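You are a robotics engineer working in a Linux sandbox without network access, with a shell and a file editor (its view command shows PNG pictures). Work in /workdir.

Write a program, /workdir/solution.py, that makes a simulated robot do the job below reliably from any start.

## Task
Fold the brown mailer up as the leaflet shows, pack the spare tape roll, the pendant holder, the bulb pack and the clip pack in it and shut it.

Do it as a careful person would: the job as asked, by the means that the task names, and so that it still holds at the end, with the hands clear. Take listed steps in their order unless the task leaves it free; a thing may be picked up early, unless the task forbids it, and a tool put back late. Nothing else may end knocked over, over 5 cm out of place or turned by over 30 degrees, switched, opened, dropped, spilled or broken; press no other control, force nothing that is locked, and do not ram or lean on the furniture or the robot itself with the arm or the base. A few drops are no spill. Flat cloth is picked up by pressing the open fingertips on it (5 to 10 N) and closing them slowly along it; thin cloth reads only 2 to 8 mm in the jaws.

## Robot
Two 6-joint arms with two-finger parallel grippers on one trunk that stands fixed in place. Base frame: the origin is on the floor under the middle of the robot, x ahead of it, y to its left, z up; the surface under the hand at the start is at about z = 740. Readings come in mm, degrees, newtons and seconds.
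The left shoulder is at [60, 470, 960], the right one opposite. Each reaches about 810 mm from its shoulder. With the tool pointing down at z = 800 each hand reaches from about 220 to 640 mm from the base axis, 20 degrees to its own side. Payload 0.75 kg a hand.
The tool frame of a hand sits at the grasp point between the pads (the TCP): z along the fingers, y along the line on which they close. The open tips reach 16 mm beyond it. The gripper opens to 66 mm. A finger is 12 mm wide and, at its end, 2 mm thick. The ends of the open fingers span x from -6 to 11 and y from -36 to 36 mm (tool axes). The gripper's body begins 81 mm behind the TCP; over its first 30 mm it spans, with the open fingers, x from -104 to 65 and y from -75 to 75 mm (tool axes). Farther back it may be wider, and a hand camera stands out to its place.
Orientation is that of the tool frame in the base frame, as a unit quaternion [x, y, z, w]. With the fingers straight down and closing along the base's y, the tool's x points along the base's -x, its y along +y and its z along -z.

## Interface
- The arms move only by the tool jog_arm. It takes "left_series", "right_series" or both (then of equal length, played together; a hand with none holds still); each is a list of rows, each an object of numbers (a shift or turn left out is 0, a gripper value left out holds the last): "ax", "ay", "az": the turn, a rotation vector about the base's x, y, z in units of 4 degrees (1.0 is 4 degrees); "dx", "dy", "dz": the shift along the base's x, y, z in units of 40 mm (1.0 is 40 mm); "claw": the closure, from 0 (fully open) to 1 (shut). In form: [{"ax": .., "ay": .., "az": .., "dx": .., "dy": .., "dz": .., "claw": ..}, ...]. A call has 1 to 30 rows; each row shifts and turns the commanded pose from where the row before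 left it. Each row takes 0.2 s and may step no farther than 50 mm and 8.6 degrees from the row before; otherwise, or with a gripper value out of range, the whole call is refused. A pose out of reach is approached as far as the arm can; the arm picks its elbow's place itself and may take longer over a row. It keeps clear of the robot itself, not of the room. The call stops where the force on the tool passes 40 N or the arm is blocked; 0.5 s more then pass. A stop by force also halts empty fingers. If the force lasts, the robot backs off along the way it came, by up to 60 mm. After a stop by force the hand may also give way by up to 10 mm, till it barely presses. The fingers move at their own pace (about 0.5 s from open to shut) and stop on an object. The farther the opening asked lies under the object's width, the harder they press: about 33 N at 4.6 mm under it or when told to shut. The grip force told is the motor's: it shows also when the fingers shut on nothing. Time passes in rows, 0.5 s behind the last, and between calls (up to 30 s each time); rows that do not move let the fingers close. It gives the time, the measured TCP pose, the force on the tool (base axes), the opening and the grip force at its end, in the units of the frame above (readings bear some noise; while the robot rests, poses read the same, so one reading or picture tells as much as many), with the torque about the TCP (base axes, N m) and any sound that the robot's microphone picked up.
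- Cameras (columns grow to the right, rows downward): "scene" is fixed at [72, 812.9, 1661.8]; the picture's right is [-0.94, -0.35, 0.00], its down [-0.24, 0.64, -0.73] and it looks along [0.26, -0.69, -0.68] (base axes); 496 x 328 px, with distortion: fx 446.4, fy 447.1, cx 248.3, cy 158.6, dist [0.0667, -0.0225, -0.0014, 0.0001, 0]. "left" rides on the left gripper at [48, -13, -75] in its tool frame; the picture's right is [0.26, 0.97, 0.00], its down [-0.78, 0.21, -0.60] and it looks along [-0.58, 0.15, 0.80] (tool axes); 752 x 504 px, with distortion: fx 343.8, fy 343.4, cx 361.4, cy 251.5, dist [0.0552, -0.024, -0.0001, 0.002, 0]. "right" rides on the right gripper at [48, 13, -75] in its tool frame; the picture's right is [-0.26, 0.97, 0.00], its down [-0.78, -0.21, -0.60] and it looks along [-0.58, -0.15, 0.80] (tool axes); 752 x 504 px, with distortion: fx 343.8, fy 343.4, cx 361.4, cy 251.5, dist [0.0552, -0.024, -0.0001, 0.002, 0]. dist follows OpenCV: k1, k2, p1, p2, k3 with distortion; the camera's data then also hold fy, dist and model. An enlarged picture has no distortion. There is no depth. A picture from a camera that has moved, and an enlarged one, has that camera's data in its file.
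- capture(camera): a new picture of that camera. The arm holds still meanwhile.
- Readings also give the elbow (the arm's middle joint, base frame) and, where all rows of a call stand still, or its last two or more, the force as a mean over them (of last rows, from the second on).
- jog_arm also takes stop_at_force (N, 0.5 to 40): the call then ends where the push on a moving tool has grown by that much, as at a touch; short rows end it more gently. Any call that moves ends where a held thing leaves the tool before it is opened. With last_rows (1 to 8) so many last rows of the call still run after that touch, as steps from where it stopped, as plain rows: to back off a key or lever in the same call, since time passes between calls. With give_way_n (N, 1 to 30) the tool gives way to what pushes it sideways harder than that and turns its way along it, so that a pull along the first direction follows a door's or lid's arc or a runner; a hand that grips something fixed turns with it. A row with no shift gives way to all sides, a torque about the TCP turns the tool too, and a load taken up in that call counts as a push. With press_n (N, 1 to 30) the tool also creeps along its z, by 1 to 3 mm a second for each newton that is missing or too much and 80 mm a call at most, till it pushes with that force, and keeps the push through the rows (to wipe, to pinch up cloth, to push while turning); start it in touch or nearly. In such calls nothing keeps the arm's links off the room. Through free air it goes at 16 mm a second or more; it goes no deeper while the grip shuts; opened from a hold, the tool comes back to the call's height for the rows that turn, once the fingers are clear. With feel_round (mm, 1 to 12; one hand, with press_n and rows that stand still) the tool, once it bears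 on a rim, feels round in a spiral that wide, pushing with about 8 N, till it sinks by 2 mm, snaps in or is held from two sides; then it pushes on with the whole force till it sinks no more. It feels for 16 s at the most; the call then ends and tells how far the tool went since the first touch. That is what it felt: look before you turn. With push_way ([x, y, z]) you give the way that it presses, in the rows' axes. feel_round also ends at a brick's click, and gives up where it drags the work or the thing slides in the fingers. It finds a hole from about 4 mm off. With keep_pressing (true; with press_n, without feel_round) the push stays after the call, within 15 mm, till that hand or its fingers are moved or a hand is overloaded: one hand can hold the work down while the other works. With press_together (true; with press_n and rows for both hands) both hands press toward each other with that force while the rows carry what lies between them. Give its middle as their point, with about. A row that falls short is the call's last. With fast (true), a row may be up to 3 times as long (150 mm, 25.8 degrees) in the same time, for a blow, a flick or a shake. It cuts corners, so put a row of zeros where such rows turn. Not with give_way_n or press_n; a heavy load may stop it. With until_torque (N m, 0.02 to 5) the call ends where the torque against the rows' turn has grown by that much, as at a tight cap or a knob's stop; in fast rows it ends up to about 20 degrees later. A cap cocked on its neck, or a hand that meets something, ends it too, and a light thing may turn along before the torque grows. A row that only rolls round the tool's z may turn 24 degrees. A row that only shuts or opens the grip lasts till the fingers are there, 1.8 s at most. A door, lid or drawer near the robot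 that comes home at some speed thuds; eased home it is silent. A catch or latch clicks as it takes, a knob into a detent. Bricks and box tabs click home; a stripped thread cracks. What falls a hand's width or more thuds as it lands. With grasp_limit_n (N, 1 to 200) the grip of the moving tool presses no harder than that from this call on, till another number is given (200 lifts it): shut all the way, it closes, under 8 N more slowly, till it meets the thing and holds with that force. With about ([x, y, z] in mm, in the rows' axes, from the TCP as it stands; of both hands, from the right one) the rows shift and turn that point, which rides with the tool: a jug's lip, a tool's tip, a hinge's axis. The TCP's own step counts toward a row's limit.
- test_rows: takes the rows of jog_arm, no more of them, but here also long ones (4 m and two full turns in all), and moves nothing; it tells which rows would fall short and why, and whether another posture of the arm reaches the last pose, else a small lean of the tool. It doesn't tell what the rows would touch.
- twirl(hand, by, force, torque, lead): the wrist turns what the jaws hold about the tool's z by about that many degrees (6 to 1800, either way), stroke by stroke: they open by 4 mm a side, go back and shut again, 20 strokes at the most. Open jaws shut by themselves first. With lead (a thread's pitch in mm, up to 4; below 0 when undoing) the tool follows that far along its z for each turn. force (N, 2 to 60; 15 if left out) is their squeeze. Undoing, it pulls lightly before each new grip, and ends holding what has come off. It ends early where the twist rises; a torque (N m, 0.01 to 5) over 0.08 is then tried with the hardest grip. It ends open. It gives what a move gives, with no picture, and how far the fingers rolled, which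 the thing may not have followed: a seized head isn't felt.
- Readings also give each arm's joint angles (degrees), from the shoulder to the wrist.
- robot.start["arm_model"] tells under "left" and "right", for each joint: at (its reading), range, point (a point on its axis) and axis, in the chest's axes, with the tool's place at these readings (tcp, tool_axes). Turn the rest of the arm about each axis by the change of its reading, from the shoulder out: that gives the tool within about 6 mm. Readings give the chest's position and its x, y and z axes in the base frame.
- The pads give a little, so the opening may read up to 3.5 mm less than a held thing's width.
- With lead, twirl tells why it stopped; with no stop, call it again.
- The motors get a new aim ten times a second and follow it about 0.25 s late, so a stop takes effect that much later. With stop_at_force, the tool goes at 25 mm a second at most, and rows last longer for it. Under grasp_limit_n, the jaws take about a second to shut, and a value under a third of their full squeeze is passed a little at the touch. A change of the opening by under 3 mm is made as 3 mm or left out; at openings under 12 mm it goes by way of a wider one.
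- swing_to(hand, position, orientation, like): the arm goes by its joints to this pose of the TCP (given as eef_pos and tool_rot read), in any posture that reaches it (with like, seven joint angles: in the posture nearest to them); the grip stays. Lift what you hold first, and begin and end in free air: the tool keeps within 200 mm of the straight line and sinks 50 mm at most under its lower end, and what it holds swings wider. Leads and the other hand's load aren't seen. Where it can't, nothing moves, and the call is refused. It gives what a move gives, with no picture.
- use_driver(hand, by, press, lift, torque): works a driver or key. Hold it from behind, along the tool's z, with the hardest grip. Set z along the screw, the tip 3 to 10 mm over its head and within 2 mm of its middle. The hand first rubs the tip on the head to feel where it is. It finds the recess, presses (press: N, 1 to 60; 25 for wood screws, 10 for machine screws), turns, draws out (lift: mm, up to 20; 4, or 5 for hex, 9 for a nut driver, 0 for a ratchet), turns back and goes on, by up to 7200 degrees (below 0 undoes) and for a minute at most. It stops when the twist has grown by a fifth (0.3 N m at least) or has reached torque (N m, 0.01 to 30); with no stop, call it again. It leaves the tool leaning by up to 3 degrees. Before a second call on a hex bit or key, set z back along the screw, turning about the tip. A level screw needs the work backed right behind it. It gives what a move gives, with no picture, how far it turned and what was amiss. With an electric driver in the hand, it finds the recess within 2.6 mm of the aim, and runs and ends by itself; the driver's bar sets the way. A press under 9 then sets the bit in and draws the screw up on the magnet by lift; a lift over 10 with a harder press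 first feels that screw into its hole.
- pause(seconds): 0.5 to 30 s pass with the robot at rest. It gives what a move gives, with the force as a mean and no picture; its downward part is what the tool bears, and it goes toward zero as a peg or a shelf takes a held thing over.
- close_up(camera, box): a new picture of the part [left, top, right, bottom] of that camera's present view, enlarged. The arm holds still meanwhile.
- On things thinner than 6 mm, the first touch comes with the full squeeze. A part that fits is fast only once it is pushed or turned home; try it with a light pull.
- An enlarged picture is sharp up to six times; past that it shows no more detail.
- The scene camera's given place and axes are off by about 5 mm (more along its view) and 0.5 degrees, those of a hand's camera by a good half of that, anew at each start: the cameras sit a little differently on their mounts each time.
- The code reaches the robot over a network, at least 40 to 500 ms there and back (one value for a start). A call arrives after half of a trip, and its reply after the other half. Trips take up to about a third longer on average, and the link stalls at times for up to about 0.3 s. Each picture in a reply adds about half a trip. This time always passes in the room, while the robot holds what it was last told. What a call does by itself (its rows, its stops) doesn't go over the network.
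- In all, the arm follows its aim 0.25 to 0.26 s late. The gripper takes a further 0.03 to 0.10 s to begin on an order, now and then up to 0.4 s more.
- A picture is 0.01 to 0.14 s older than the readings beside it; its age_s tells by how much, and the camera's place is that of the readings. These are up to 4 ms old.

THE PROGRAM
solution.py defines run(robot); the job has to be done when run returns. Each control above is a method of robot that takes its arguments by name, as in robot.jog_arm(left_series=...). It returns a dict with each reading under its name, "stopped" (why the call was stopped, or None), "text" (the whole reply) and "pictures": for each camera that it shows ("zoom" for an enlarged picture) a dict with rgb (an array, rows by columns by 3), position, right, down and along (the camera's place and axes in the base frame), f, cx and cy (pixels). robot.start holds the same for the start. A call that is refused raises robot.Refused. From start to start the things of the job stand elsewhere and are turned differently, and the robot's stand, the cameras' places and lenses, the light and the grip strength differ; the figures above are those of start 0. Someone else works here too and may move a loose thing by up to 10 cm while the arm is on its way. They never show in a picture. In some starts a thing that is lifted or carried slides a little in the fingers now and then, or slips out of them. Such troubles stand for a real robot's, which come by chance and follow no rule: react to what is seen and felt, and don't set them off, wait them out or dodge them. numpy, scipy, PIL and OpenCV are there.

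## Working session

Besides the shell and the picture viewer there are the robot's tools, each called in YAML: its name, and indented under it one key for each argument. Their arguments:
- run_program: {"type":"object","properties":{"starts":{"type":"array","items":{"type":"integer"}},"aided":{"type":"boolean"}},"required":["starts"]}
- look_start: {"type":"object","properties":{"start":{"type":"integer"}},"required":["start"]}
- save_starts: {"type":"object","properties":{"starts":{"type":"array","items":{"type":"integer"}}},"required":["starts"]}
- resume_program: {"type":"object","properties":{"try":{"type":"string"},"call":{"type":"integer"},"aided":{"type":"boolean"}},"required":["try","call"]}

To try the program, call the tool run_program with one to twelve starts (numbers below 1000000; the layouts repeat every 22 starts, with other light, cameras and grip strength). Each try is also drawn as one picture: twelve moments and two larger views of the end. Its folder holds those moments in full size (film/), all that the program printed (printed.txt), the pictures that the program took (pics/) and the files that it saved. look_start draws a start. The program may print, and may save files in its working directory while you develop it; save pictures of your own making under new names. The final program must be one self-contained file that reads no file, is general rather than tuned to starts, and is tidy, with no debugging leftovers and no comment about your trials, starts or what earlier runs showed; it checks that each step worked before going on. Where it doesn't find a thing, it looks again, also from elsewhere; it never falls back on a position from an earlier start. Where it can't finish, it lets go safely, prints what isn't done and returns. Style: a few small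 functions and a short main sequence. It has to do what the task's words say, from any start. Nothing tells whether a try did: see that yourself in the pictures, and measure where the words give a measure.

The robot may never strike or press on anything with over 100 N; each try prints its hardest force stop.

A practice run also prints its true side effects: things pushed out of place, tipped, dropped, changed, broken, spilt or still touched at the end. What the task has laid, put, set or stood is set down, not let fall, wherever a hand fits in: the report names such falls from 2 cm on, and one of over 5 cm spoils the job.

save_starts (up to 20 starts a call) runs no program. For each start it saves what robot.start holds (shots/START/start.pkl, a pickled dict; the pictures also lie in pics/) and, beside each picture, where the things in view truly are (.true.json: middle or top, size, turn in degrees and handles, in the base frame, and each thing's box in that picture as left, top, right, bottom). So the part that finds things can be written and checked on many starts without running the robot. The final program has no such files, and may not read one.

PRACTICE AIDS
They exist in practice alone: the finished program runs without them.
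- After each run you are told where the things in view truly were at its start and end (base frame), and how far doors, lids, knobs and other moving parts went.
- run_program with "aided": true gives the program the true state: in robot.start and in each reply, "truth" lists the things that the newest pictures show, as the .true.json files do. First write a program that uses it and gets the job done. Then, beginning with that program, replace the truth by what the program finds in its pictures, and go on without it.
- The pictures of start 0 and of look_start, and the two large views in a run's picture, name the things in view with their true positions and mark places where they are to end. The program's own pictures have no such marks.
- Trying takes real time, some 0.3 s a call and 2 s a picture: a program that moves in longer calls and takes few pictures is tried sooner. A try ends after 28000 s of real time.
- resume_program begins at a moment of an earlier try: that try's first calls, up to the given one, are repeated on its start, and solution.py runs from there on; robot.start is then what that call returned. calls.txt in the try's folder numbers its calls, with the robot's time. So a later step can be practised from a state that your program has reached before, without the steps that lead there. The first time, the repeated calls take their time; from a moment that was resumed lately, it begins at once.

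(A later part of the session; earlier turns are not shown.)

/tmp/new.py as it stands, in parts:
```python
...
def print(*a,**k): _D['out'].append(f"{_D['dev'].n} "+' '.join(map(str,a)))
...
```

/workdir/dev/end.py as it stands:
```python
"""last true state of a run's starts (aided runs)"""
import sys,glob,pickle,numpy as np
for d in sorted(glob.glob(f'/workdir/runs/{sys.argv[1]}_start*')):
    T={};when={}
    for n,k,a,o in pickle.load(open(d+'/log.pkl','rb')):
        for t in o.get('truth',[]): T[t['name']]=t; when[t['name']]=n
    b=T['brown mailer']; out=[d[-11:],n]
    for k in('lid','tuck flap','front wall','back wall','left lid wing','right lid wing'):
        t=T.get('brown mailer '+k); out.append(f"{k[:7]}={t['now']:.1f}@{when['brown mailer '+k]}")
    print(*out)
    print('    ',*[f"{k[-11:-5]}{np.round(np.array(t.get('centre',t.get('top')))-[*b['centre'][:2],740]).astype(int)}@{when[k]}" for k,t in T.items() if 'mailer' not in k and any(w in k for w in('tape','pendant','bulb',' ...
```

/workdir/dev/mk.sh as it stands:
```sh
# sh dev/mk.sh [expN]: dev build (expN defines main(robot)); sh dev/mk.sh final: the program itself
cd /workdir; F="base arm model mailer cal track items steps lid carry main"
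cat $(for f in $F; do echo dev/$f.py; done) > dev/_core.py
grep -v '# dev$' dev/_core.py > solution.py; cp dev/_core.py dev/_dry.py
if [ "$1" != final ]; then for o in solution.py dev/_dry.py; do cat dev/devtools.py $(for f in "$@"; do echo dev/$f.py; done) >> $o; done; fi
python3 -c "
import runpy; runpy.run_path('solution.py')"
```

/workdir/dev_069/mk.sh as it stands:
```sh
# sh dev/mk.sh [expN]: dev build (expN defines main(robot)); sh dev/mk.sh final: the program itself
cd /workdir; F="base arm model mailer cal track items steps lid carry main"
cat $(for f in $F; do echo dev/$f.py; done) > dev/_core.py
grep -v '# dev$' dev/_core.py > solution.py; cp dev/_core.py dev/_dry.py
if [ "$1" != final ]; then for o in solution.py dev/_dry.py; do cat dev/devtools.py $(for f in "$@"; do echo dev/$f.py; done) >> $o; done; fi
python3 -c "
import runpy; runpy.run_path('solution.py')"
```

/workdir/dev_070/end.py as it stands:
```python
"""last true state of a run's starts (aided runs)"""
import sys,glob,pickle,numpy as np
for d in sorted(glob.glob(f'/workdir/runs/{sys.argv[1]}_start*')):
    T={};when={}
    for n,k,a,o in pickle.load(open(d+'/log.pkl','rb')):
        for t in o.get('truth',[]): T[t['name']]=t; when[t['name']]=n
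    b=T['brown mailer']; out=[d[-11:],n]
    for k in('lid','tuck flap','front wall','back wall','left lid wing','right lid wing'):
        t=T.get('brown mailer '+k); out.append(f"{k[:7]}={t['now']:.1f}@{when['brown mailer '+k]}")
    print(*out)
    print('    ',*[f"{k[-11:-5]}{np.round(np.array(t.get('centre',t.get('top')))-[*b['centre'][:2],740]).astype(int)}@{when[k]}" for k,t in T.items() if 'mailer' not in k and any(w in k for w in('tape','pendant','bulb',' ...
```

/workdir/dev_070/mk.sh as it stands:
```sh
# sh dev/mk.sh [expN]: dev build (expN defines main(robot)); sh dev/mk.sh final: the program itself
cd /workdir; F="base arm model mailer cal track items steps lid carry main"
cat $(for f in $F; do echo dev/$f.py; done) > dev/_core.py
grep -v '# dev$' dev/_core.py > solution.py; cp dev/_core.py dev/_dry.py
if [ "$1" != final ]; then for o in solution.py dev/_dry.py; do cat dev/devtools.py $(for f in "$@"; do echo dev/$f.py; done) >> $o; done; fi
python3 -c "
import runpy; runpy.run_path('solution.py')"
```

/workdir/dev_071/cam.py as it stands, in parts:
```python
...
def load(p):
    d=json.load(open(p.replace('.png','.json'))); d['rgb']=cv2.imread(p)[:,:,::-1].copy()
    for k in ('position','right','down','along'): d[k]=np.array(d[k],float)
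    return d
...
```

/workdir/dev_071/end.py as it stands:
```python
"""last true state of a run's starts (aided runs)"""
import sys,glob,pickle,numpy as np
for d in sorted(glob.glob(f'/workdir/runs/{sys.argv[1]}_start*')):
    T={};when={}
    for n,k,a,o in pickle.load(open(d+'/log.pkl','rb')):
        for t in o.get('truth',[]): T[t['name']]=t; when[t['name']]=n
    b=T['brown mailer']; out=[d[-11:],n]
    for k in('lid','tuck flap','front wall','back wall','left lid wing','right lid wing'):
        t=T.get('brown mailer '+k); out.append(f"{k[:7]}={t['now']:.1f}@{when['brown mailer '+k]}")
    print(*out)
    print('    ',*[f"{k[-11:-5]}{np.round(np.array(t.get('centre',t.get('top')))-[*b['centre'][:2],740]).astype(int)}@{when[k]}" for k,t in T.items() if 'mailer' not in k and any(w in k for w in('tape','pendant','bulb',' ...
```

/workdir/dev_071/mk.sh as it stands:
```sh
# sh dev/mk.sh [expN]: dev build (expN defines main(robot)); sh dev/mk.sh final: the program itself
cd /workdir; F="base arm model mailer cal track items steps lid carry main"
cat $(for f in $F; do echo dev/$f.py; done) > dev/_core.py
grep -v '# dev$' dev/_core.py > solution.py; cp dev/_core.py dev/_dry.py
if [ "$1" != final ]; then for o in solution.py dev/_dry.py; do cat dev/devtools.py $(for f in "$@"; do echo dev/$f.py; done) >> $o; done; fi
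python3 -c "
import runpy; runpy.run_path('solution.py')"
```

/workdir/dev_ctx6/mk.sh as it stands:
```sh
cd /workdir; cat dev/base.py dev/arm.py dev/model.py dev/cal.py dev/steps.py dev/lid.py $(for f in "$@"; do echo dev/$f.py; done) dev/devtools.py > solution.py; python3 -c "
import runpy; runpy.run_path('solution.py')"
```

```bash
cd /workdir && python3 - <<'E'
import pickle,glob,numpy as np
for d in sorted(glob.glob('runs/06[4-9]_start*')+glob.glob('runs/07[01]_start*')):
    try: log=pickle.load(open(d+'/log.pkl','rb'))
    except Exception: continue
    last={};out=[]
    for n,k,a,o in log:
        w=[x.split(':')[0] for x in o['where']]
        if 'left the tool' in (o.get('stopped') or '') and ('carry' in w or 'pack_item' in w or 'put_aside' in w): out.append(('LEFT',n,w[-3:]))
        for t in o.get('truth',[]):
            nm=t['name']
            if 'mailer' in nm: 
                if nm!='brown mailer' or n>120: continue
            c=np.array(t.get('centre',t.get('top')),float)
            if nm in last and np.linalg.norm((c-last[nm][0])[:2])>12 and not set(w)&{'carry','drag'} and n-last[nm][1]<60 and n<128 and abs(abs(c[1])-480)>25: out.append((nm[-12:],n,last[nm][1],np.round(c-last[nm][0]).tolist(),w[-2:]))
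            last[nm]=(c,n)
    if out: print(d,out[:3])
E
```

```text
runs/065_start2 [('LEFT', 75, ['put_aside', 'carry', 'move'])]
```

```bash
cd /workdir && sh dev/mk.sh && grep -n "SLOTS = " -A1 solution.py && grep -n "box.hand(arm, -4, 89, 62" solution.py
```

```text
1309:SLOTS = {'tape roll': (23, 32, 28, 6, 49), 'pendant holder': (28, -36, 30, 10, 32),
1310-         'bulb pack': (-24, 32, 0, 15, 56), 'clip pack': (-20, -33, 0, 10, 50)}
1170:    p, R = box.hand(arm, -4, 89, 62, -90, -8)
```

run_program:
  starts: [122,123,124,125,126,127,128,129,130,131]
  aided: true

```text
start 122: the program ran to its end; ended at 1806 s after 955 calls; force stops 0; side effects: none; picture: runs/072_start122/film.png
truly, at the start (base frame, mm): brown mailer middle [327.0, -6.0, 741.0], turned -95.0 degrees; spare tape roll middle [378.0, 311.0, 748.0], turned 45.0 degrees; brown mailer inside top [331.0, -7.0, 743.0], turned -95.0 degrees; pendant holder middle [467.0, 268.0, 756.0], turned -91.0 degrees; bulb pack middle [318.0, -304.0, 755.0], turned -64.0 degrees; clip pack middle [446.0, -303.0, 751.0], turned -118.0 degrees; brown mailer right back ear middle [402.0, -128.0, 741.0], turned to 0.0 degrees (shut 90.0, open 0.0); brown mailer right wall top middle [315.0, -161.0, 741.0], turned to 0.0 degrees (shut 90.0, open 0.0); brown mailer right inner wall middle [312.0, -192.0, 741.0], turned to 0.0 degrees (shut 90.0, open 0.0); brown mailer right outer wall middle [317.0, -128.0, 741.0], turned to -0.0 degrees (shut 90.0, open 0.0); brown mailer right lid wing middle [489.0, -123.0, 741.0], turned to 0.0 degrees (shut 90.0, open 0.0); brown mailer right front ear middle [234.0, -114.0, 741.0], turned to -0.0 degrees (shut 90.0, open 0.0); brown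 mailer back wall middle [413.0, -13.0, 741.0], turned to -0.0 degrees (shut 90.0, open 0.0); brown mailer left wall top middle [340.0, 148.0, 741.0], turned to 0.0 degrees (shut 90.0, open 0.0); brown mailer left inner wall middle [342.0, 180.0, 741.0], turned to 0.0 degrees (shut 90.0, open 0.0); brown mailer left outer wall middle [337.0, 116.0, 741.0], turned to -0.0 degrees (shut 90.0, open 0.0)
truly, at the end (base frame, mm): brown mailer right wall top middle [381.0, -98.0, 799.0], turned to 92.3 degrees (shut 90.0, open 0.0); brown mailer left wall top middle [376.0, 82.0, 800.0], turned to 89.8 degrees (shut 90.0, open 0.0); brown mailer right outer wall middle [382.0, -102.0, 771.0], turned to 89.5 degrees (shut 90.0, open 0.0); brown mailer left outer wall middle [376.0, 85.0, 771.0], turned to 89.5 degrees (shut 90.0, open 0.0); brown mailer right inner wall middle [381.0, -94.0, 771.0], turned to 87.0 degrees (shut 90.0, open 0.0); brown mailer left lid wing middle [376.0, 71.0, 776.0], turned to 97.5 degrees (shut 90.0, open 0.0)
truly, parts that move: brown mailer right back ear turns from 90 (shut) to 0 (open) degrees: 0 at the start, -78.8 to 157.9 on the way, 89.5 at the end; brown mailer right wall top turns from 90 (shut) to 0 (open) degrees: 0 at the start, -3.2 to 99.2 on the way, 92.3 at the end; brown mailer right inner wall turns from 90 (shut) to 0 (open) degrees: 0 at the start, 0 to 109.3 on the way, 87 at the end; brown mailer right outer wall turns from 90 (shut) to 0 (open) degrees: -0 at the start, -2.3 to 90.5 on the way, 89.5 at the end; brown mailer right lid wing turns from 90 (shut) to 0 (open) degrees: 0 at the start, 0 to 172 on the way, 97.4 at the end; brown mailer right front ear turns from 90 (shut) to 0 (open) degrees: -0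 at the start, -47.3 to 172 on the way, 89.5 at the end; brown mailer back wall turns from 90 (shut) to 0 (open) degrees: -0 at the start, -0 to 162.8 on the way, 91.2 at the end; brown mailer left wall top turns from 90 (shut) to 0 (open) degrees: 0 at the start, 0 to 98.9 on the way, 89.8 at the end
955 The mailer is folded, packed and shut.

start 123: the program ran to its end; ended at 1686 s after 918 calls; force stops 0; side effects: none; picture: runs/072_start123/film.png
truly, at the start (base frame, mm): brown mailer middle [342.0, -2.0, 741.0], turned -79.0 degrees; spare tape roll middle [335.0, 346.0, 748.0], turned 62.0 degrees; brown mailer inside top [346.0, -1.0, 743.0], turned -79.0 degrees; pendant holder middle [542.0, 233.0, 756.0], turned -69.0 degrees; bulb pack middle [413.0, -310.0, 755.0], turned -80.0 degrees; clip pack middle [509.0, -315.0, 751.0], turned -84.0 degrees; brown mailer left back ear middle [403.0, 127.0, 741.0], turned to 0.0 degrees (shut 90.0, open 0.0); brown mailer left wall top middle [313.0, 150.0, 741.0], turned to 0.0 degrees (shut 90.0, open 0.0); brown mailer right inner wall middle [378.0, -185.0, 741.0], turned to 0.0 degrees (shut 90.0, open 0.0); brown mailer left outer wall middle [319.0, 118.0, 741.0], turned to -0.0 degrees (shut 90.0, open 0.0); brown mailer left inner wall middle [307.0, 181.0, 741.0], turned to 0.0 degrees (shut 90.0, open 0.0); brown mailer right wall top middle [372.0, -154.0, 741.0], turned to 0.0 degrees (shut 90.0, open 0.0); brown mailer left lid wing middle [490.0, 132.0, 741.0], turned to 0.0 degrees (shut 90.0, open 0.0); brown mailer right outer wall middle [366.0, -122.0, 741.0], turned to -0.0 degrees (shut 90.0, open 0.0); brown mailer right back ear middle [447.0, -98.0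, 741.0], turned to 0.0 degrees (shut 90.0, open 0.0); brown mailer back wall middle [427.0, 14.0, 741.0], turned to -0.0 degrees (shut 90.0, open 0.0)
truly, at the end (base frame, mm): brown mailer right wall top middle [385.0, -94.0, 799.0], turned to 91.4 degrees (shut 90.0, open 0.0); brown mailer left wall top middle [373.0, 86.0, 800.0], turned to 88.2 degrees (shut 90.0, open 0.0); brown mailer right outer wall middle [385.0, -97.0, 771.0], turned to 89.5 degrees (shut 90.0, open 0.0); brown mailer right inner wall middle [385.0, -90.0, 771.0], turned to 87.9 degrees (shut 90.0, open 0.0); brown mailer left outer wall middle [373.0, 90.0, 771.0], turned to 89.5 degrees (shut 90.0, open 0.0); brown mailer right lid wing middle [384.0, -83.0, 776.0], turned to 96.2 degrees (shut 90.0, open 0.0); brown mailer left inner wall middle [373.0, 82.0, 771.0], turned to 91.1 degrees (shut 90.0, open 0.0); brown mailer left lid wing middle [374.0, 76.0, 776.0], turned to 96.0 degrees (shut 90.0, open 0.0)
truly, parts that move: brown mailer left back ear turns from 90 (shut) to 0 (open) degrees: 0 at the start, -78.8 to 155.9 on the way, 89.5 at the end; brown mailer left wall top turns from 90 (shut) to 0 (open) degrees: 0 at the start, 0 to 98.5 on the way, 88.2 at the end; brown mailer right inner wall turns from 90 (shut) to 0 (open) degrees: 0 at the start, 0 to 109 on the way, 87.9 at the end; brown mailer left outer wall turns from 90 (shut) to 0 (open) degrees: -0 at the start, -0.5 to 90.4 on the way, 89.5 at the end; brown mailer left inner wall turns from 90 (shut) to 0 (open) degrees: 0 at the start, 0 to 102.8 on the way, 91.1 at the end; brown mailer right wall top turns from 90 (shut) to 0 (open) degrees: 0 at the start, -4.3 to 98.2 on the way, 91.4 at the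 end; brown mailer left lid wing turns from 90 (shut) to 0 (open) degrees: 0 at the start, 0 to 172 on the way, 96 at the end; brown mailer right outer wall turns from 90 (shut) to 0 (open) degrees: -0 at the start, -3.7 to 90.4 on the way, 89.5 at the end
918 The mailer is folded, packed and shut.

start 124: the program ran to its end; ended at 1519 s after 936 calls; force stops 0; side effects: none; picture: runs/072_start124/film.png
truly, at the start (base frame, mm): brown mailer middle [333.0, 39.0, 741.0], turned -89.0 degrees; spare tape roll middle [296.0, 328.0, 748.0], turned 11.0 degrees; brown mailer inside top [337.0, 40.0, 743.0], turned -89.0 degrees; pendant holder middle [520.0, 266.0, 756.0], turned -108.0 degrees; bulb pack middle [322.0, -309.0, 755.0], turned -49.0 degrees; clip pack middle [491.0, -306.0, 751.0], turned -85.0 degrees; brown mailer right inner wall middle [335.0, -147.0, 741.0], turned to 0.0 degrees (shut 90.0, open 0.0); brown mailer right wall top middle [334.0, -115.0, 741.0], turned to 0.0 degrees (shut 90.0, open 0.0); brown mailer right outer wall middle [334.0, -83.0, 741.0], turned to -0.0 degrees (shut 90.0, open 0.0); brown mailer right front ear middle [250.0, -76.0, 741.0], turned to -0.0 degrees (shut 90.0, open 0.0); brown mailer right back ear middle [418.0, -74.0, 741.0], turned to 0.0 degrees (shut 90.0, open 0.0); brown mailer right lid wing middle [504.0, -62.0, 741.0], turned to 0.0 degrees (shut 90.0, open 0.0); brown mailer front wall middle [248.0, 39.0, 741.0], turned to 0.0 degrees (shut 90.0, open 0.0); brown mailer back wall middle [418.0, 40.0, 741.0], turned to -0.0 degrees (shut 90.0, open 0.0); brown mailer left outer wall middle [331.0, 162.0, 741.0], turned to -0.0 degrees (shut 90.0, open 0.0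); brown mailer left wall top middle [331.0, 194.0, 741.0], turned to 0.0 degrees (shut 90.0, open 0.0)
truly, at the end (base frame, mm): brown mailer right wall top middle [388.0, -93.0, 799.0], turned to 92.3 degrees (shut 90.0, open 0.0); brown mailer left wall top middle [378.0, 88.0, 800.0], turned to 88.2 degrees (shut 90.0, open 0.0); brown mailer right outer wall middle [388.0, -96.0, 771.0], turned to 89.5 degrees (shut 90.0, open 0.0); brown mailer left outer wall middle [378.0, 91.0, 771.0], turned to 89.5 degrees (shut 90.0, open 0.0); brown mailer right inner wall middle [388.0, -89.0, 771.0], turned to 87.0 degrees (shut 90.0, open 0.0); brown mailer left lid wing middle [379.0, 77.0, 776.0], turned to 95.9 degrees (shut 90.0, open 0.0)
truly, parts that move: brown mailer right inner wall turns from 90 (shut) to 0 (open) degrees: 0 at the start, 0 to 107.6 on the way, 87 at the end; brown mailer right wall top turns from 90 (shut) to 0 (open) degrees: 0 at the start, -4 to 98.3 on the way, 92.3 at the end; brown mailer right outer wall turns from 90 (shut) to 0 (open) degrees: -0 at the start, -3.4 to 90.5 on the way, 89.5 at the end; brown mailer right front ear turns from 90 (shut) to 0 (open) degrees: -0 at the start, -76.2 to 172 on the way, 89.5 at the end; brown mailer right back ear turns from 90 (shut) to 0 (open) degrees: 0 at the start, -69.6 to 159 on the way, 89.5 at the end; brown mailer right lid wing turns from 90 (shut) to 0 (open) degrees: 0 at the start, 0 to 172 on the way, 96 at the end; brown mailer front wall turns from 90 (shut) to 0 (open) degrees: 0 at the start, 0 to 161.9 on the way, 89.3 at the end; brown mailer back wall turns from 90 (shut) to 0 (open) degrees: -0 at the start, -0 to 162.8 on the way, 91.1 at the end
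936 The mailer is folded, packed and shut.

start 125: the program ran to its end; ended at 1436 s after 911 calls; force stops 0; side effects: none; picture: runs/072_start125/film.png
truly, at the start (base frame, mm): brown mailer middle [334.0, 21.0, 741.0], turned -119.0 degrees; spare tape roll middle [385.0, 315.0, 748.0], turned 34.0 degrees; brown mailer inside top [338.0, 19.0, 743.0], turned -119.0 degrees; pendant holder middle [506.0, 210.0, 756.0], turned -51.0 degrees; bulb pack middle [425.0, -323.0, 755.0], turned -89.0 degrees; clip pack middle [545.0, -309.0, 751.0], turned -58.0 degrees; brown mailer left front ear middle [315.0, 162.0, 741.0], turned to -0.0 degrees (shut 90.0, open 0.0); brown mailer left outer wall middle [393.0, 128.0, 741.0], turned to -0.0 degrees (shut 90.0, open 0.0); brown mailer left wall top middle [408.0, 157.0, 741.0], turned to 0.0 degrees (shut 90.0, open 0.0); brown mailer front wall middle [259.0, 62.0, 741.0], turned to 0.0 degrees (shut 90.0, open 0.0); brown mailer left inner wall middle [424.0, 185.0, 741.0], turned to 0.0 degrees (shut 90.0, open 0.0); brown mailer right outer wall middle [275.0, -87.0, 741.0], turned to -0.0 degrees (shut 90.0, open 0.0); brown mailer right wall top middle [260.0, -115.0, 741.0], turned to 0.0 degrees (shut 90.0, open 0.0); brown mailer right inner wall middle [245.0, -143.0, 741.0], turned to 0.0 degrees (shut 90.0, open 0.0); brown mailer right back ear middle [353.0, -120.0, 741.0], turned to 0.0 degrees (shut 90.0, open 0.0); brown mailer right front ear middle [205.0, -39.0, 741.0], turned to -0.0 degrees (shut 90.0, open 0.0)
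truly, at the end (base frame, mm): brown mailer right wall top middle [390.0, -99.0, 799.0], turned to 92.6 degrees (shut 90.0, open 0.0); brown mailer right outer wall middle [390.0, -103.0, 771.0], turned to 89.5 degrees (shut 90.0, open 0.0); brown mailer left wall top middle [384.0, 81.0, 800.0], turned to 89.3 degrees (shut 90.0, open 0.0); brown mailer right inner wall middle [390.0, -96.0, 771.0], turned to 86.7 degrees (shut 90.0, open 0.0); brown mailer left outer wall middle [384.0, 84.0, 771.0], turned to 89.5 degrees (shut 90.0, open 0.0); brown mailer left lid wing middle [385.0, 71.0, 776.0], turned to 95.8 degrees (shut 90.0, open 0.0)
truly, parts that move: brown mailer left front ear turns from 90 (shut) to 0 (open) degrees: -0 at the start, -76.5 to 170.9 on the way, 89.5 at the end; brown mailer left outer wall turns from 90 (shut) to 0 (open) degrees: -0 at the start, -0.4 to 90.5 on the way, 89.5 at the end; brown mailer left wall top turns from 90 (shut) to 0 (open) degrees: 0 at the start, 0 to 98.3 on the way, 89.3 at the end; brown mailer front wall turns from 90 (shut) to 0 (open) degrees: 0 at the start, 0 to 162 on the way, 89.1 at the end; brown mailer left inner wall turns from 90 (shut) to 0 (open) degrees: 0 at the start, 0 to 109.2 on the way, 90 at the end; brown mailer right outer wall turns from 90 (shut) to 0 (open) degrees: -0 at the start, -4.3 to 90.4 on the way, 89.5 at the end; brown mailer right wall top turns from 90 (shut) to 0 (open) degrees: 0 at the start, -4.4 to 98.3 on the way, 92.6 at the end; brown mailer right inner wall turns from 90 (shut) to 0 (open) degrees: 0 at the start, 0 to 107.9 on the way, 86.7 at the end
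910 The mailer is folded, packed and shut.

start 126: the program ran to its end; ended at 1727 s after 919 calls; force stops 0; side effects: none; picture: runs/072_start126/film.png
truly, at the start (base frame, mm): brown mailer middle [319.0, -15.0, 741.0], turned -98.0 degrees; spare tape roll middle [346.0, 342.0, 748.0], turned 30.0 degrees; brown mailer inside top [323.0, -15.0, 743.0], turned -98.0 degrees; pendant holder middle [573.0, 224.0, 756.0], turned -89.0 degrees; bulb pack middle [390.0, -317.0, 755.0], turned -78.0 degrees; clip pack middle [510.0, -336.0, 751.0], turned -76.0 degrees; brown mailer left outer wall middle [337.0, 107.0, 741.0], turned to -0.0 degrees (shut 90.0, open 0.0); brown mailer left wall top middle [341.0, 139.0, 741.0], turned to 0.0 degrees (shut 90.0, open 0.0); brown mailer left inner wall middle [346.0, 170.0, 741.0], turned to 0.0 degrees (shut 90.0, open 0.0); brown mailer left back ear middle [419.0, 87.0, 741.0], turned to 0.0 degrees (shut 90.0, open 0.0); brown mailer left front ear middle [252.0, 111.0, 741.0], turned to -0.0 degrees (shut 90.0, open 0.0); brown mailer back wall middle [404.0, -27.0, 741.0], turned to -0.0 degrees (shut 90.0, open 0.0); brown mailer front wall middle [235.0, -3.0, 741.0], turned to 0.0 degrees (shut 90.0, open 0.0); brown mailer left lid wing middle [502.0, 63.0, 741.0], turned to 0.0 degrees (shut 90.0, open 0.0); brown mailer right wall top middle [297.0, -168.0, 741.0], turned to 0.0 degrees (shut 90.0, open 0.0); brown mailer right inner wall middle [293.0, -200.0, 741.0], turned to 0.0 degrees (shut 90.0, open 0.0)
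truly, at the end (base frame, mm): brown mailer right wall top middle [390.0, -93.0, 799.0], turned to 92.1 degrees (shut 90.0, open 0.0); brown mailer left wall top middle [377.0, 87.0, 800.0], turned to 89.4 degrees (shut 90.0, open 0.0); brown mailer right outer wall middle [390.0, -97.0, 771.0], turned to 89.5 degrees (shut 90.0, open 0.0); brown mailer right inner wall middle [389.0, -89.0, 771.0], turned to 87.2 degrees (shut 90.0, open 0.0); brown mailer left outer wall middle [376.0, 90.0, 771.0], turned to 89.5 degrees (shut 90.0, open 0.0); brown mailer left inner wall middle [377.0, 83.0, 771.0], turned to 89.9 degrees (shut 90.0, open 0.0); brown mailer left lid wing middle [378.0, 76.0, 776.0], turned to 97.2 degrees (shut 90.0, open 0.0)
truly, parts that move: brown mailer left outer wall turns from 90 (shut) to 0 (open) degrees: -0 at the start, -2 to 90.4 on the way, 89.5 at the end; brown mailer left wall top turns from 90 (shut) to 0 (open) degrees: 0 at the start, 0 to 99.1 on the way, 89.4 at the end; brown mailer left inner wall turns from 90 (shut) to 0 (open) degrees: 0 at the start, 0 to 109.5 on the way, 89.9 at the end; brown mailer left back ear turns from 90 (shut) to 0 (open) degrees: 0 at the start, -78.8 to 164.5 on the way, 89.5 at the end; brown mailer left front ear turns from 90 (shut) to 0 (open) degrees: -0 at the start, -76.8 to 170 on the way, 89.5 at the end; brown mailer back wall turns from 90 (shut) to 0 (open) degrees: -0 at the start, -0 to 162.5 on the way, 90.9 at the end; brown mailer front wall turns from 90 (shut) to 0 (open) degrees: 0 at the start, 0 to 162.1 on the way, 89.3 at the end; brown mailer left lid wing turns from 90 (shut) to 0 (open) degrees: 0 at the start, 0 to 172 on the way, 97.2 at the end
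919 The mailer is folded, packed and shut.

start 127: the program ran to its end; ended at 1538 s after 909 calls; force stops 0; side effects: none; picture: runs/072_start127/film.png
truly, at the start (base frame, mm): brown mailer middle [361.0, -25.0, 741.0], turned -112.0 degrees; spare tape roll middle [409.0, 278.0, 748.0], turned 56.0 degrees; brown mailer inside top [365.0, -26.0, 743.0], turned -112.0 degrees; pendant holder middle [330.0, 219.0, 756.0], turned -53.0 degrees; bulb pack middle [260.0, -316.0, 755.0], turned -103.0 degrees; clip pack middle [400.0, -300.0, 751.0], turned -119.0 degrees; brown mailer right back ear middle [395.0, -163.0, 741.0], turned to 0.0 degrees (shut 90.0, open 0.0); brown mailer right outer wall middle [315.0, -138.0, 741.0], turned to -0.0 degrees (shut 90.0, open 0.0); brown mailer right wall top middle [302.0, -168.0, 741.0], turned to 0.0 degrees (shut 90.0, open 0.0); brown mailer right inner wall middle [290.0, -197.0, 741.0], turned to 0.0 degrees (shut 90.0, open 0.0); brown mailer right lid wing middle [479.0, -185.0, 741.0], turned to 0.0 degrees (shut 90.0, open 0.0); brown mailer back wall middle [440.0, -58.0, 741.0], turned to -0.0 degrees (shut 90.0, open 0.0); brown mailer lid middle [518.0, -89.0, 741.0], turned to -0.0 degrees (shut 90.0, open 0.0); brown mailer right front ear middle [240.0, -99.0, 741.0], turned to -0.0 degrees (shut 90.0, open 0.0); brown mailer front wall middle [282.0, 8.0, 741.0], turned to 0.0 degrees (shut 90.0, open 0.0); brown mailer tuck flap middle [592.0, -120.0, 741.0], turned to -0.0 degrees (shut 90.0, open 0.0)
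truly, at the end (base frame, mm): brown mailer right wall top middle [386.0, -97.0, 799.0], turned to 92.2 degrees (shut 90.0, open 0.0); brown mailer left wall top middle [376.0, 83.0, 800.0], turned to 89.7 degrees (shut 90.0, open 0.0); brown mailer right outer wall middle [386.0, -100.0, 771.0], turned to 89.5 degrees (shut 90.0, open 0.0); brown mailer right inner wall middle [385.0, -93.0, 771.0], turned to 87.1 degrees (shut 90.0, open 0.0); brown mailer left outer wall middle [376.0, 87.0, 771.0], turned to 89.5 degrees (shut 90.0, open 0.0); brown mailer left lid wing middle [377.0, 73.0, 776.0], turned to 96.5 degrees (shut 90.0, open 0.0)
truly, parts that move: brown mailer right back ear turns from 90 (shut) to 0 (open) degrees: 0 at the start, -64.7 to 156.3 on the way, 89.5 at the end; brown mailer right outer wall turns from 90 (shut) to 0 (open) degrees: -0 at the start, -3.7 to 90.4 on the way, 89.5 at the end; brown mailer right wall top turns from 90 (shut) to 0 (open) degrees: 0 at the start, -3.9 to 98.9 on the way, 92.2 at the end; brown mailer right inner wall turns from 90 (shut) to 0 (open) degrees: 0 at the start, 0 to 111.4 on the way, 87.1 at the end; brown mailer right lid wing turns from 90 (shut) to 0 (open) degrees: 0 at the start, 0 to 172 on the way, 96.3 at the end; brown mailer back wall turns from 90 (shut) to 0 (open) degrees: -0 at the start, -0 to 162.6 on the way, 90.9 at the end; brown mailer lid turns from 90 (shut) to 0 (open) degrees: -0 at the start, -1 to 91.5 on the way, 91.4 at the end; brown mailer right front ear turns from 90 (shut) to 0 (open) degrees: -0 at the start, -63.1 to 172 on the way, 89.5 at the end
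909 The mailer is folded, packed and shut.

start 128: the program ran to its end; ended at 1690 s after 890 calls; force stops 0; side effects: none; picture: runs/072_start128/film.png
truly, at the start (base frame, mm): brown mailer middle [337.0, 35.0, 741.0], turned -96.0 degrees; spare tape roll middle [367.0, 341.0, 748.0], turned 29.0 degrees; brown mailer inside top [341.0, 34.0, 743.0], turned -96.0 degrees; pendant holder middle [451.0, 358.0, 756.0], turned -108.0 degrees; bulb pack middle [269.0, -301.0, 755.0], turned -60.0 degrees; clip pack middle [449.0, -279.0, 751.0], turned -89.0 degrees; brown mailer left inner wall middle [357.0, 220.0, 741.0], turned to 0.0 degrees (shut 90.0, open 0.0); brown mailer left wall top middle [353.0, 189.0, 741.0], turned to 0.0 degrees (shut 90.0, open 0.0); brown mailer left outer wall middle [350.0, 157.0, 741.0], turned to -0.0 degrees (shut 90.0, open 0.0); brown mailer left back ear middle [433.0, 140.0, 741.0], turned to 0.0 degrees (shut 90.0, open 0.0); brown mailer left front ear middle [265.0, 158.0, 741.0], turned to -0.0 degrees (shut 90.0, open 0.0); brown mailer left lid wing middle [517.0, 119.0, 741.0], turned to 0.0 degrees (shut 90.0, open 0.0); brown mailer right wall top middle [320.0, -119.0, 741.0], turned to 0.0 degrees (shut 90.0, open 0.0); brown mailer right inner wall middle [317.0, -151.0, 741.0], turned to 0.0 degrees (shut 90.0, open 0.0); brown mailer right outer wall middle [324.0, -87.0, 741.0], turned to -0.0 degrees (shut 90.0, open 0.0); brown mailer right back ear middle [408.0, -88.0, 741.0], turned to 0.0 degrees (shut 90.0, open 0.0)
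truly, at the end (base frame, mm): brown mailer right wall top middle [385.0, -91.0, 799.0], turned to 92.2 degrees (shut 90.0, open 0.0); brown mailer left wall top middle [380.0, 89.0, 800.0], turned to 87.7 degrees (shut 90.0, open 0.0); brown mailer right outer wall middle [385.0, -95.0, 771.0], turned to 89.5 degrees (shut 90.0, open 0.0); brown mailer left outer wall middle [380.0, 92.0, 771.0], turned to 89.5 degrees (shut 90.0, open 0.0); brown mailer right inner wall middle [385.0, -88.0, 771.0], turned to 87.1 degrees (shut 90.0, open 0.0); brown mailer left inner wall middle [380.0, 85.0, 771.0], turned to 91.6 degrees (shut 90.0, open 0.0); brown mailer left lid wing middle [381.0, 78.0, 776.0], turned to 96.9 degrees (shut 90.0, open 0.0)
truly, parts that move: brown mailer left inner wall turns from 90 (shut) to 0 (open) degrees: 0 at the start, 0 to 109.3 on the way, 91.6 at the end; brown mailer left wall top turns from 90 (shut) to 0 (open) degrees: 0 at the start, 0 to 98.9 on the way, 87.7 at the end; brown mailer left outer wall turns from 90 (shut) to 0 (open) degrees: -0 at the start, -1.8 to 90.5 on the way, 89.5 at the end; brown mailer left back ear turns from 90 (shut) to 0 (open) degrees: 0 at the start, -78.8 to 165 on the way, 89.5 at the end; brown mailer left front ear turns from 90 (shut) to 0 (open) degrees: -0 at the start, -76.2 to 166.1 on the way, 89.5 at the end; brown mailer left lid wing turns from 90 (shut) to 0 (open) degrees: 0 at the start, 0 to 172 on the way, 96.9 at the end; brown mailer right wall top turns from 90 (shut) to 0 (open) degrees: 0 at the start, -4 to 98.8 on the way, 92.2 at the end; brown mailer right inner wall turns from 90 (shut) to 0 (open) degrees: 0 at the start, 0 to 106.5 on the way, 87.1 at the end
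890 The mailer is folded, packed and shut.

start 129: the program ran to its end; ended at 1493 s after 928 calls; force stops 0; side effects: none; picture: runs/072_start129/film.png
truly, at the start (base frame, mm): brown mailer middle [333.0, 6.0, 741.0], turned -78.0 degrees; spare tape roll middle [432.0, 309.0, 748.0], turned 24.0 degrees; brown mailer inside top [337.0, 7.0, 743.0], turned -78.0 degrees; pendant holder middle [518.0, 300.0, 756.0], turned -75.0 degrees; bulb pack middle [303.0, -324.0, 755.0], turned -99.0 degrees; clip pack middle [563.0, -303.0, 751.0], turned -97.0 degrees; brown mailer left back ear middle [391.0, 136.0, 741.0], turned to 0.0 degrees (shut 90.0, open 0.0); brown mailer left lid wing middle [477.0, 143.0, 741.0], turned to 0.0 degrees (shut 90.0, open 0.0); brown mailer left outer wall middle [307.0, 126.0, 741.0], turned to -0.0 degrees (shut 90.0, open 0.0); brown mailer left wall top middle [300.0, 158.0, 741.0], turned to 0.0 degrees (shut 90.0, open 0.0); brown mailer left inner wall middle [293.0, 189.0, 741.0], turned to 0.0 degrees (shut 90.0, open 0.0); brown mailer back wall middle [417.0, 25.0, 741.0], turned to -0.0 degrees (shut 90.0, open 0.0); brown mailer lid middle [498.0, 42.0, 741.0], turned to -0.0 degrees (shut 90.0, open 0.0); brown mailer left front ear middle [226.0, 101.0, 741.0], turned to -0.0 degrees (shut 90.0, open 0.0); brown mailer tuck flap middle [577.0, 59.0, 741.0], turned to -0.0 degrees (shut 90.0, open 0.0); brown mailer right outer wall middle [359.0, -113.0, 741.0], turned to -0.0 degrees (shut 90.0, open 0.0)
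truly, at the end (base frame, mm): brown mailer right wall top middle [387.0, -97.0, 799.0], turned to 92.6 degrees (shut 90.0, open 0.0); brown mailer left wall top middle [379.0, 83.0, 800.0], turned to 90.0 degrees (shut 90.0, open 0.0); brown mailer right outer wall middle [387.0, -101.0, 771.0], turned to 89.5 degrees (shut 90.0, open 0.0); brown mailer right inner wall middle [387.0, -94.0, 771.0], turned to 86.7 degrees (shut 90.0, open 0.0); brown mailer left outer wall middle [379.0, 86.0, 771.0], turned to 89.5 degrees (shut 90.0, open 0.0); brown mailer left inner wall middle [379.0, 79.0, 771.0], turned to 89.3 degrees (shut 90.0, open 0.0); brown mailer left lid wing middle [380.0, 72.0, 776.0], turned to 96.1 degrees (shut 90.0, open 0.0)
truly, parts that move: brown mailer left back ear turns from 90 (shut) to 0 (open) degrees: 0 at the start, -78.8 to 164.1 on the way, 89.5 at the end; brown mailer left lid wing turns from 90 (shut) to 0 (open) degrees: 0 at the start, 0 to 172 on the way, 96.1 at the end; brown mailer left outer wall turns from 90 (shut) to 0 (open) degrees: -0 at the start, -2.1 to 90.4 on the way, 89.5 at the end; brown mailer left wall top turns from 90 (shut) to 0 (open) degrees: 0 at the start, 0 to 99 on the way, 90 at the end; brown mailer left inner wall turns from 90 (shut) to 0 (open) degrees: 0 at the start, 0 to 108.1 on the way, 89.3 at the end; brown mailer back wall turns from 90 (shut) to 0 (open) degrees: -0 at the start, -0 to 162.5 on the way, 91.2 at the end; brown mailer lid turns from 90 (shut) to 0 (open) degrees: -0 at the start, -0.8 to 91.2 on the way, 91.2 at the end; brown mailer left front ear turns from 90 (shut) to 0 (open) degrees: -0 at the start, -75.3 to 170.7 on the way, 89.5 at the end
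928 The mailer is folded, packed and shut.

start 130: the program ran to its end; ended at 1556 s after 947 calls; force stops 0; side effects: none; picture: runs/072_start130/film.png
truly, at the start (base frame, mm): brown mailer middle [371.0, -36.0, 741.0], turned -119.0 degrees; spare tape roll middle [277.0, 285.0, 748.0], turned 49.0 degrees; brown mailer inside top [375.0, -38.0, 743.0], turned -119.0 degrees; pendant holder middle [448.0, 248.0, 756.0], turned -121.0 degrees; bulb pack middle [397.0, -319.0, 755.0], turned -50.0 degrees; clip pack middle [539.0, -288.0, 751.0], turned -47.0 degrees; brown mailer left front ear middle [354.0, 106.0, 741.0], turned to -0.0 degrees (shut 90.0, open 0.0); brown mailer left inner wall middle [462.0, 127.0, 741.0], turned to 0.0 degrees (shut 90.0, open 0.0); brown mailer left wall top middle [447.0, 100.0, 741.0], turned to 0.0 degrees (shut 90.0, open 0.0); brown mailer left outer wall middle [431.0, 71.0, 741.0], turned to -0.0 degrees (shut 90.0, open 0.0); brown mailer front wall middle [297.0, 6.0, 741.0], turned to 0.0 degrees (shut 90.0, open 0.0); brown mailer right back ear middle [389.0, -177.0, 741.0], turned to 0.0 degrees (shut 90.0, open 0.0); brown mailer left back ear middle [501.0, 24.0, 741.0], turned to 0.0 degrees (shut 90.0, open 0.0); brown mailer right wall top middle [296.0, -171.0, 741.0], turned to 0.0 degrees (shut 90.0, open 0.0); brown mailer right outer wall middle [312.0, -143.0, 741.0], turned to -0.0 degrees (shut 90.0, open 0.0); brown mailer right inner wall middle [281.0, -199.0, 741.0], turned to 0.0 degrees (shut 90.0, open 0.0)
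truly, at the end (base frame, mm): brown mailer right wall top middle [391.0, -92.0, 799.0], turned to 91.8 degrees (shut 90.0, open 0.0); brown mailer left wall top middle [379.0, 88.0, 800.0], turned to 89.5 degrees (shut 90.0, open 0.0); brown mailer right outer wall middle [391.0, -95.0, 771.0], turned to 89.5 degrees (shut 90.0, open 0.0); brown mailer right inner wall middle [391.0, -88.0, 771.0], turned to 87.5 degrees (shut 90.0, open 0.0); brown mailer left outer wall middle [378.0, 92.0, 771.0], turned to 89.5 degrees (shut 90.0, open 0.0); brown mailer left lid wing middle [380.0, 78.0, 776.0], turned to 96.3 degrees (shut 90.0, open 0.0)
truly, parts that move: brown mailer left front ear turns from 90 (shut) to 0 (open) degrees: -0 at the start, -76.4 to 169.8 on the way, 89.5 at the end; brown mailer left inner wall turns from 90 (shut) to 0 (open) degrees: 0 at the start, 0 to 106.6 on the way, 89.8 at the end; brown mailer left wall top turns from 90 (shut) to 0 (open) degrees: 0 at the start, 0 to 98.6 on the way, 89.5 at the end; brown mailer left outer wall turns from 90 (shut) to 0 (open) degrees: -0 at the start, -1.2 to 90.5 on the way, 89.5 at the end; brown mailer front wall turns from 90 (shut) to 0 (open) degrees: 0 at the start, 0 to 162 on the way, 89.3 at the end; brown mailer right back ear turns from 90 (shut) to 0 (open) degrees: 0 at the start, -65.2 to 154.4 on the way, 89.5 at the end; brown mailer left back ear turns from 90 (shut) to 0 (open) degrees: 0 at the start, -78.8 to 159.2 on the way, 89.5 at the end; brown mailer right wall top turns from 90 (shut) to 0 (open) degrees: 0 at the start, -4.1 to 98.2 on the way, 91.8 at the end
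947 The mailer is folded, packed and shut.

start 131: the program ran to its end; ended at 1558 s after 993 calls; force stops 0; side effects: none; picture: runs/072_start131/film.png
truly, at the start (base frame, mm): brown mailer middle [332.0, 23.0, 741.0], turned -88.0 degrees; spare tape roll middle [372.0, 321.0, 748.0], turned 73.0 degrees; brown mailer inside top [336.0, 23.0, 743.0], turned -88.0 degrees; pendant holder middle [460.0, 289.0, 756.0], turned -75.0 degrees; bulb pack middle [328.0, -321.0, 755.0], turned -71.0 degrees; clip pack middle [422.0, -297.0, 751.0], turned -90.0 degrees; brown mailer right outer wall middle [336.0, -100.0, 741.0], turned to -0.0 degrees (shut 90.0, open 0.0); brown mailer right wall top middle [337.0, -132.0, 741.0], turned to 0.0 degrees (shut 90.0, open 0.0); brown mailer right inner wall middle [338.0, -164.0, 741.0], turned to 0.0 degrees (shut 90.0, open 0.0); brown mailer left inner wall middle [326.0, 209.0, 741.0], turned to 0.0 degrees (shut 90.0, open 0.0); brown mailer left wall top middle [327.0, 178.0, 741.0], turned to 0.0 degrees (shut 90.0, open 0.0); brown mailer right back ear middle [420.0, -89.0, 741.0], turned to 0.0 degrees (shut 90.0, open 0.0); brown mailer right front ear middle [252.0, -95.0, 741.0], turned to -0.0 degrees (shut 90.0, open 0.0); brown mailer left outer wall middle [328.0, 145.0, 741.0], turned to -0.0 degrees (shut 90.0, open 0.0); brown mailer left back ear middle [413.0, 140.0, 741.0], turned to 0.0 degrees (shut 90.0, open 0.0); brown mailer left front ear middle [244.0, 135.0, 741.0], turned to -0.0 degrees (shut 90.0, open 0.0)
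truly, at the end (base frame, mm): brown mailer right wall top middle [390.0, -97.0, 799.0], turned to 92.5 degrees (shut 90.0, open 0.0); brown mailer left wall top middle [382.0, 83.0, 800.0], turned to 88.0 degrees (shut 90.0, open 0.0); brown mailer right outer wall middle [390.0, -100.0, 771.0], turned to 89.5 degrees (shut 90.0, open 0.0); brown mailer left outer wall middle [382.0, 87.0, 771.0], turned to 89.5 degrees (shut 90.0, open 0.0); brown mailer right inner wall middle [390.0, -93.0, 771.0], turned to 86.8 degrees (shut 90.0, open 0.0); brown mailer left lid wing middle [383.0, 73.0, 776.0], turned to 95.6 degrees (shut 90.0, open 0.0)
truly, parts that move: brown mailer right outer wall turns from 90 (shut) to 0 (open) degrees: -0 at the start, -2.8 to 90.4 on the way, 89.5 at the end; brown mailer right wall top turns from 90 (shut) to 0 (open) degrees: 0 at the start, -4.3 to 98.8 on the way, 92.5 at the end; brown mailer right inner wall turns from 90 (shut) to 0 (open) degrees: 0 at the start, 0 to 102.9 on the way, 86.8 at the end; brown mailer left inner wall turns from 90 (shut) to 0 (open) degrees: 0 at the start, 0 to 109.3 on the way, 91.3 at the end; brown mailer left wall top turns from 90 (shut) to 0 (open) degrees: 0 at the start, 0 to 97.9 on the way, 88 at the end; brown mailer right back ear turns from 90 (shut) to 0 (open) degrees: 0 at the start, -55.2 to 155.7 on the way, 89.5 at the end; brown mailer right front ear turns from 90 (shut) to 0 (open) degrees: -0 at the start, -60 to 172 on the way, 89.5 at the end; brown mailer left outer wall turns from 90 (shut) to 0 (open) degrees: -0 at the start, -2 to 90.5 on the way, 89.5 at the end
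993 The mailer is folded, packed and shut.
```

```bash
cd /workdir && cp -r dev dev_072 && python3 dev/end.py 072 && for d in runs/072_start*; do echo "$d: $(grep -v -E '^[0-9]+ (obs|CK|sync)' $d/dev.txt | grep -i -E ': |stopped|thud' | tr '\n' '|' | cut -c1-250)"; done; python3 - <<'E'
import pickle,glob,numpy as np
for d in sorted(glob.glob('/workdir/runs/072_start*')):
    mx={};
    for n,k,a,o in pickle.load(open(d+'/log.pkl','rb')):
        w=[x.split(':')[0] for x in o['where']]
        for s in('left','right'):
            if s+'_force' in o:
                f=np.linalg.norm(o[s+'_force']); key=[x for x in w if x not in('move','grip','swing','command','settle','press','carry','lift')][-1:] or ['-']
                mx[key[0]]=max(mx.get(key[0],0),f)
    print(d[-3:],*[f'{k}={v:.0f}' for k,v in sorted(mx.items(),key=lambda x:-x[1])[:6]])
E
```

```text
72_start122 955 lid=91.1@954 tuck fl=88.5@954 front w=89.2@954 back wa=91.2@954 left li=97.5@955 right l=97.4@955
     e tape[24 31 11]@955 dant h[ 31 -35  19]@955 bulb[-24  35  18]@955 clip[-18 -30  14]@955
72_start123 918 lid=91.1@917 tuck fl=88.4@917 front w=89.2@917 back wa=91.2@917 left li=96.0@916 right l=96.2@918
     e tape[25 31 11]@918 dant h[ 31 -36  19]@918 bulb[-26  29  18]@918 clip[-19 -35  14]@918
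72_start124 936 lid=91.3@935 tuck fl=88.3@935 front w=89.3@935 back wa=91.1@935 left li=95.9@934 right l=96.0@936
     e tape[23 31 11]@936 dant h[ 33 -35  19]@936 bulb[-25  33  18]@936 clip[-15 -32  14]@936
72_start125 910 lid=91.1@909 tuck fl=88.5@909 front w=89.1@909 back wa=91.3@909 left li=95.8@910 right l=95.8@910
     e tape[25 29 11]@910 dant h[ 31 -38  19]@907 bulb[-21  34  18]@910 clip[-19 -33  14]@910
72_start126 919 lid=91.4@918 tuck fl=88.1@918 front w=89.3@918 back wa=90.9@918 left li=97.2@917 right l=96.8@919
     e tape[22 31 11]@919 dant h[ 33 -36  19]@919 bulb[-27  30  18]@919 clip[-20 -35  14]@919
72_start127 909 lid=91.4@908 tuck fl=88.1@908 front w=89.3@908 back wa=90.9@908 left li=96.5@909 right l=96.3@909
     e tape[21 31 11]@906 dant h[ 30 -38  19]@906 bulb[-24  33  18]@909 clip[-17 -32  14]@909
72_start128 890 lid=91.4@889 tuck fl=88.1@889 front w=89.3@889 back wa=90.9@889 left li=96.9@890 right l=96.9@890
     e tape[23 32 11]@887 dant h[ 30 -37  19]@887 bulb[-26  33  18]@890 clip[-20 -33  14]@890
72_start129 928 lid=91.2@927 tuck fl=88.4@927 front w=89.2@927 back wa=91.2@927 left li=96.1@926 right l=95.9@928
     e tape[24 31 11]@928 dant h[ 32 -35  19]@928 bulb[-28  31  18]@928 clip[-21 -35  14]@925
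72_start130 947 lid=91.5@946 tuck fl=88.1@946 front w=89.3@946 back wa=90.9@946 left li=96.3@947 right l=96.0@947
     e tape[22 31 11]@947 dant h[ 30 -36  19]@944 bulb[-25  32  18]@947 clip[-17 -34  14]@947
72_start131 993 lid=91.2@992 tuck fl=88.4@992 front w=89.2@992 back wa=91.2@992 left li=95.6@993 right l=95.7@993
     e tape[18 32 11]@993 dant h[ 18 -26  19]@993 bulb[-30  33  18]@990 clip[-31 -32  14]@990
runs/072_start122: 
runs/072_start123: 
runs/072_start124: 
runs/072_start125: 
runs/072_start126: 
runs/072_start127: 
runs/072_start128: 
runs/072_start129: 
runs/072_start130: 
runs/072_start131: 
122 press_side=32 crease_wall=32 park=29 watch=29 turn_wall=29 drag=29
123 press_side=35 crease_wall=32 drag=26 scoop_wall=25 turn_wall=24 park=24
124 crease_wall=35 press_side=33 drag=28 park=24 pinch_up=24 latch_side=24
125 press_side=33 latch_side=31 crease_wall=29 park=26 pin=26 drag=26
126 crease_wall=33 press_side=32 drag=27 latch_side=26 scoop_wall=24 pinch_up=23
127 latch_side=36 crease_wall=34 press_side=32 pin=30 park=27 watch=27
128 press_side=32 crease_wall=30 latch_side=29 pin=28 drag=28 park=27
129 press_side=32 crease_wall=31 drag=26 scoop_wall=25 latch_side=24 fold_ear=24
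130 crease_wall=35 press_side=32 latch_side=28 drag=27 park=26 pin=25
131 press_side=33 crease_wall=31 drag=28 pinch_up=26 park=26 pin=25
```

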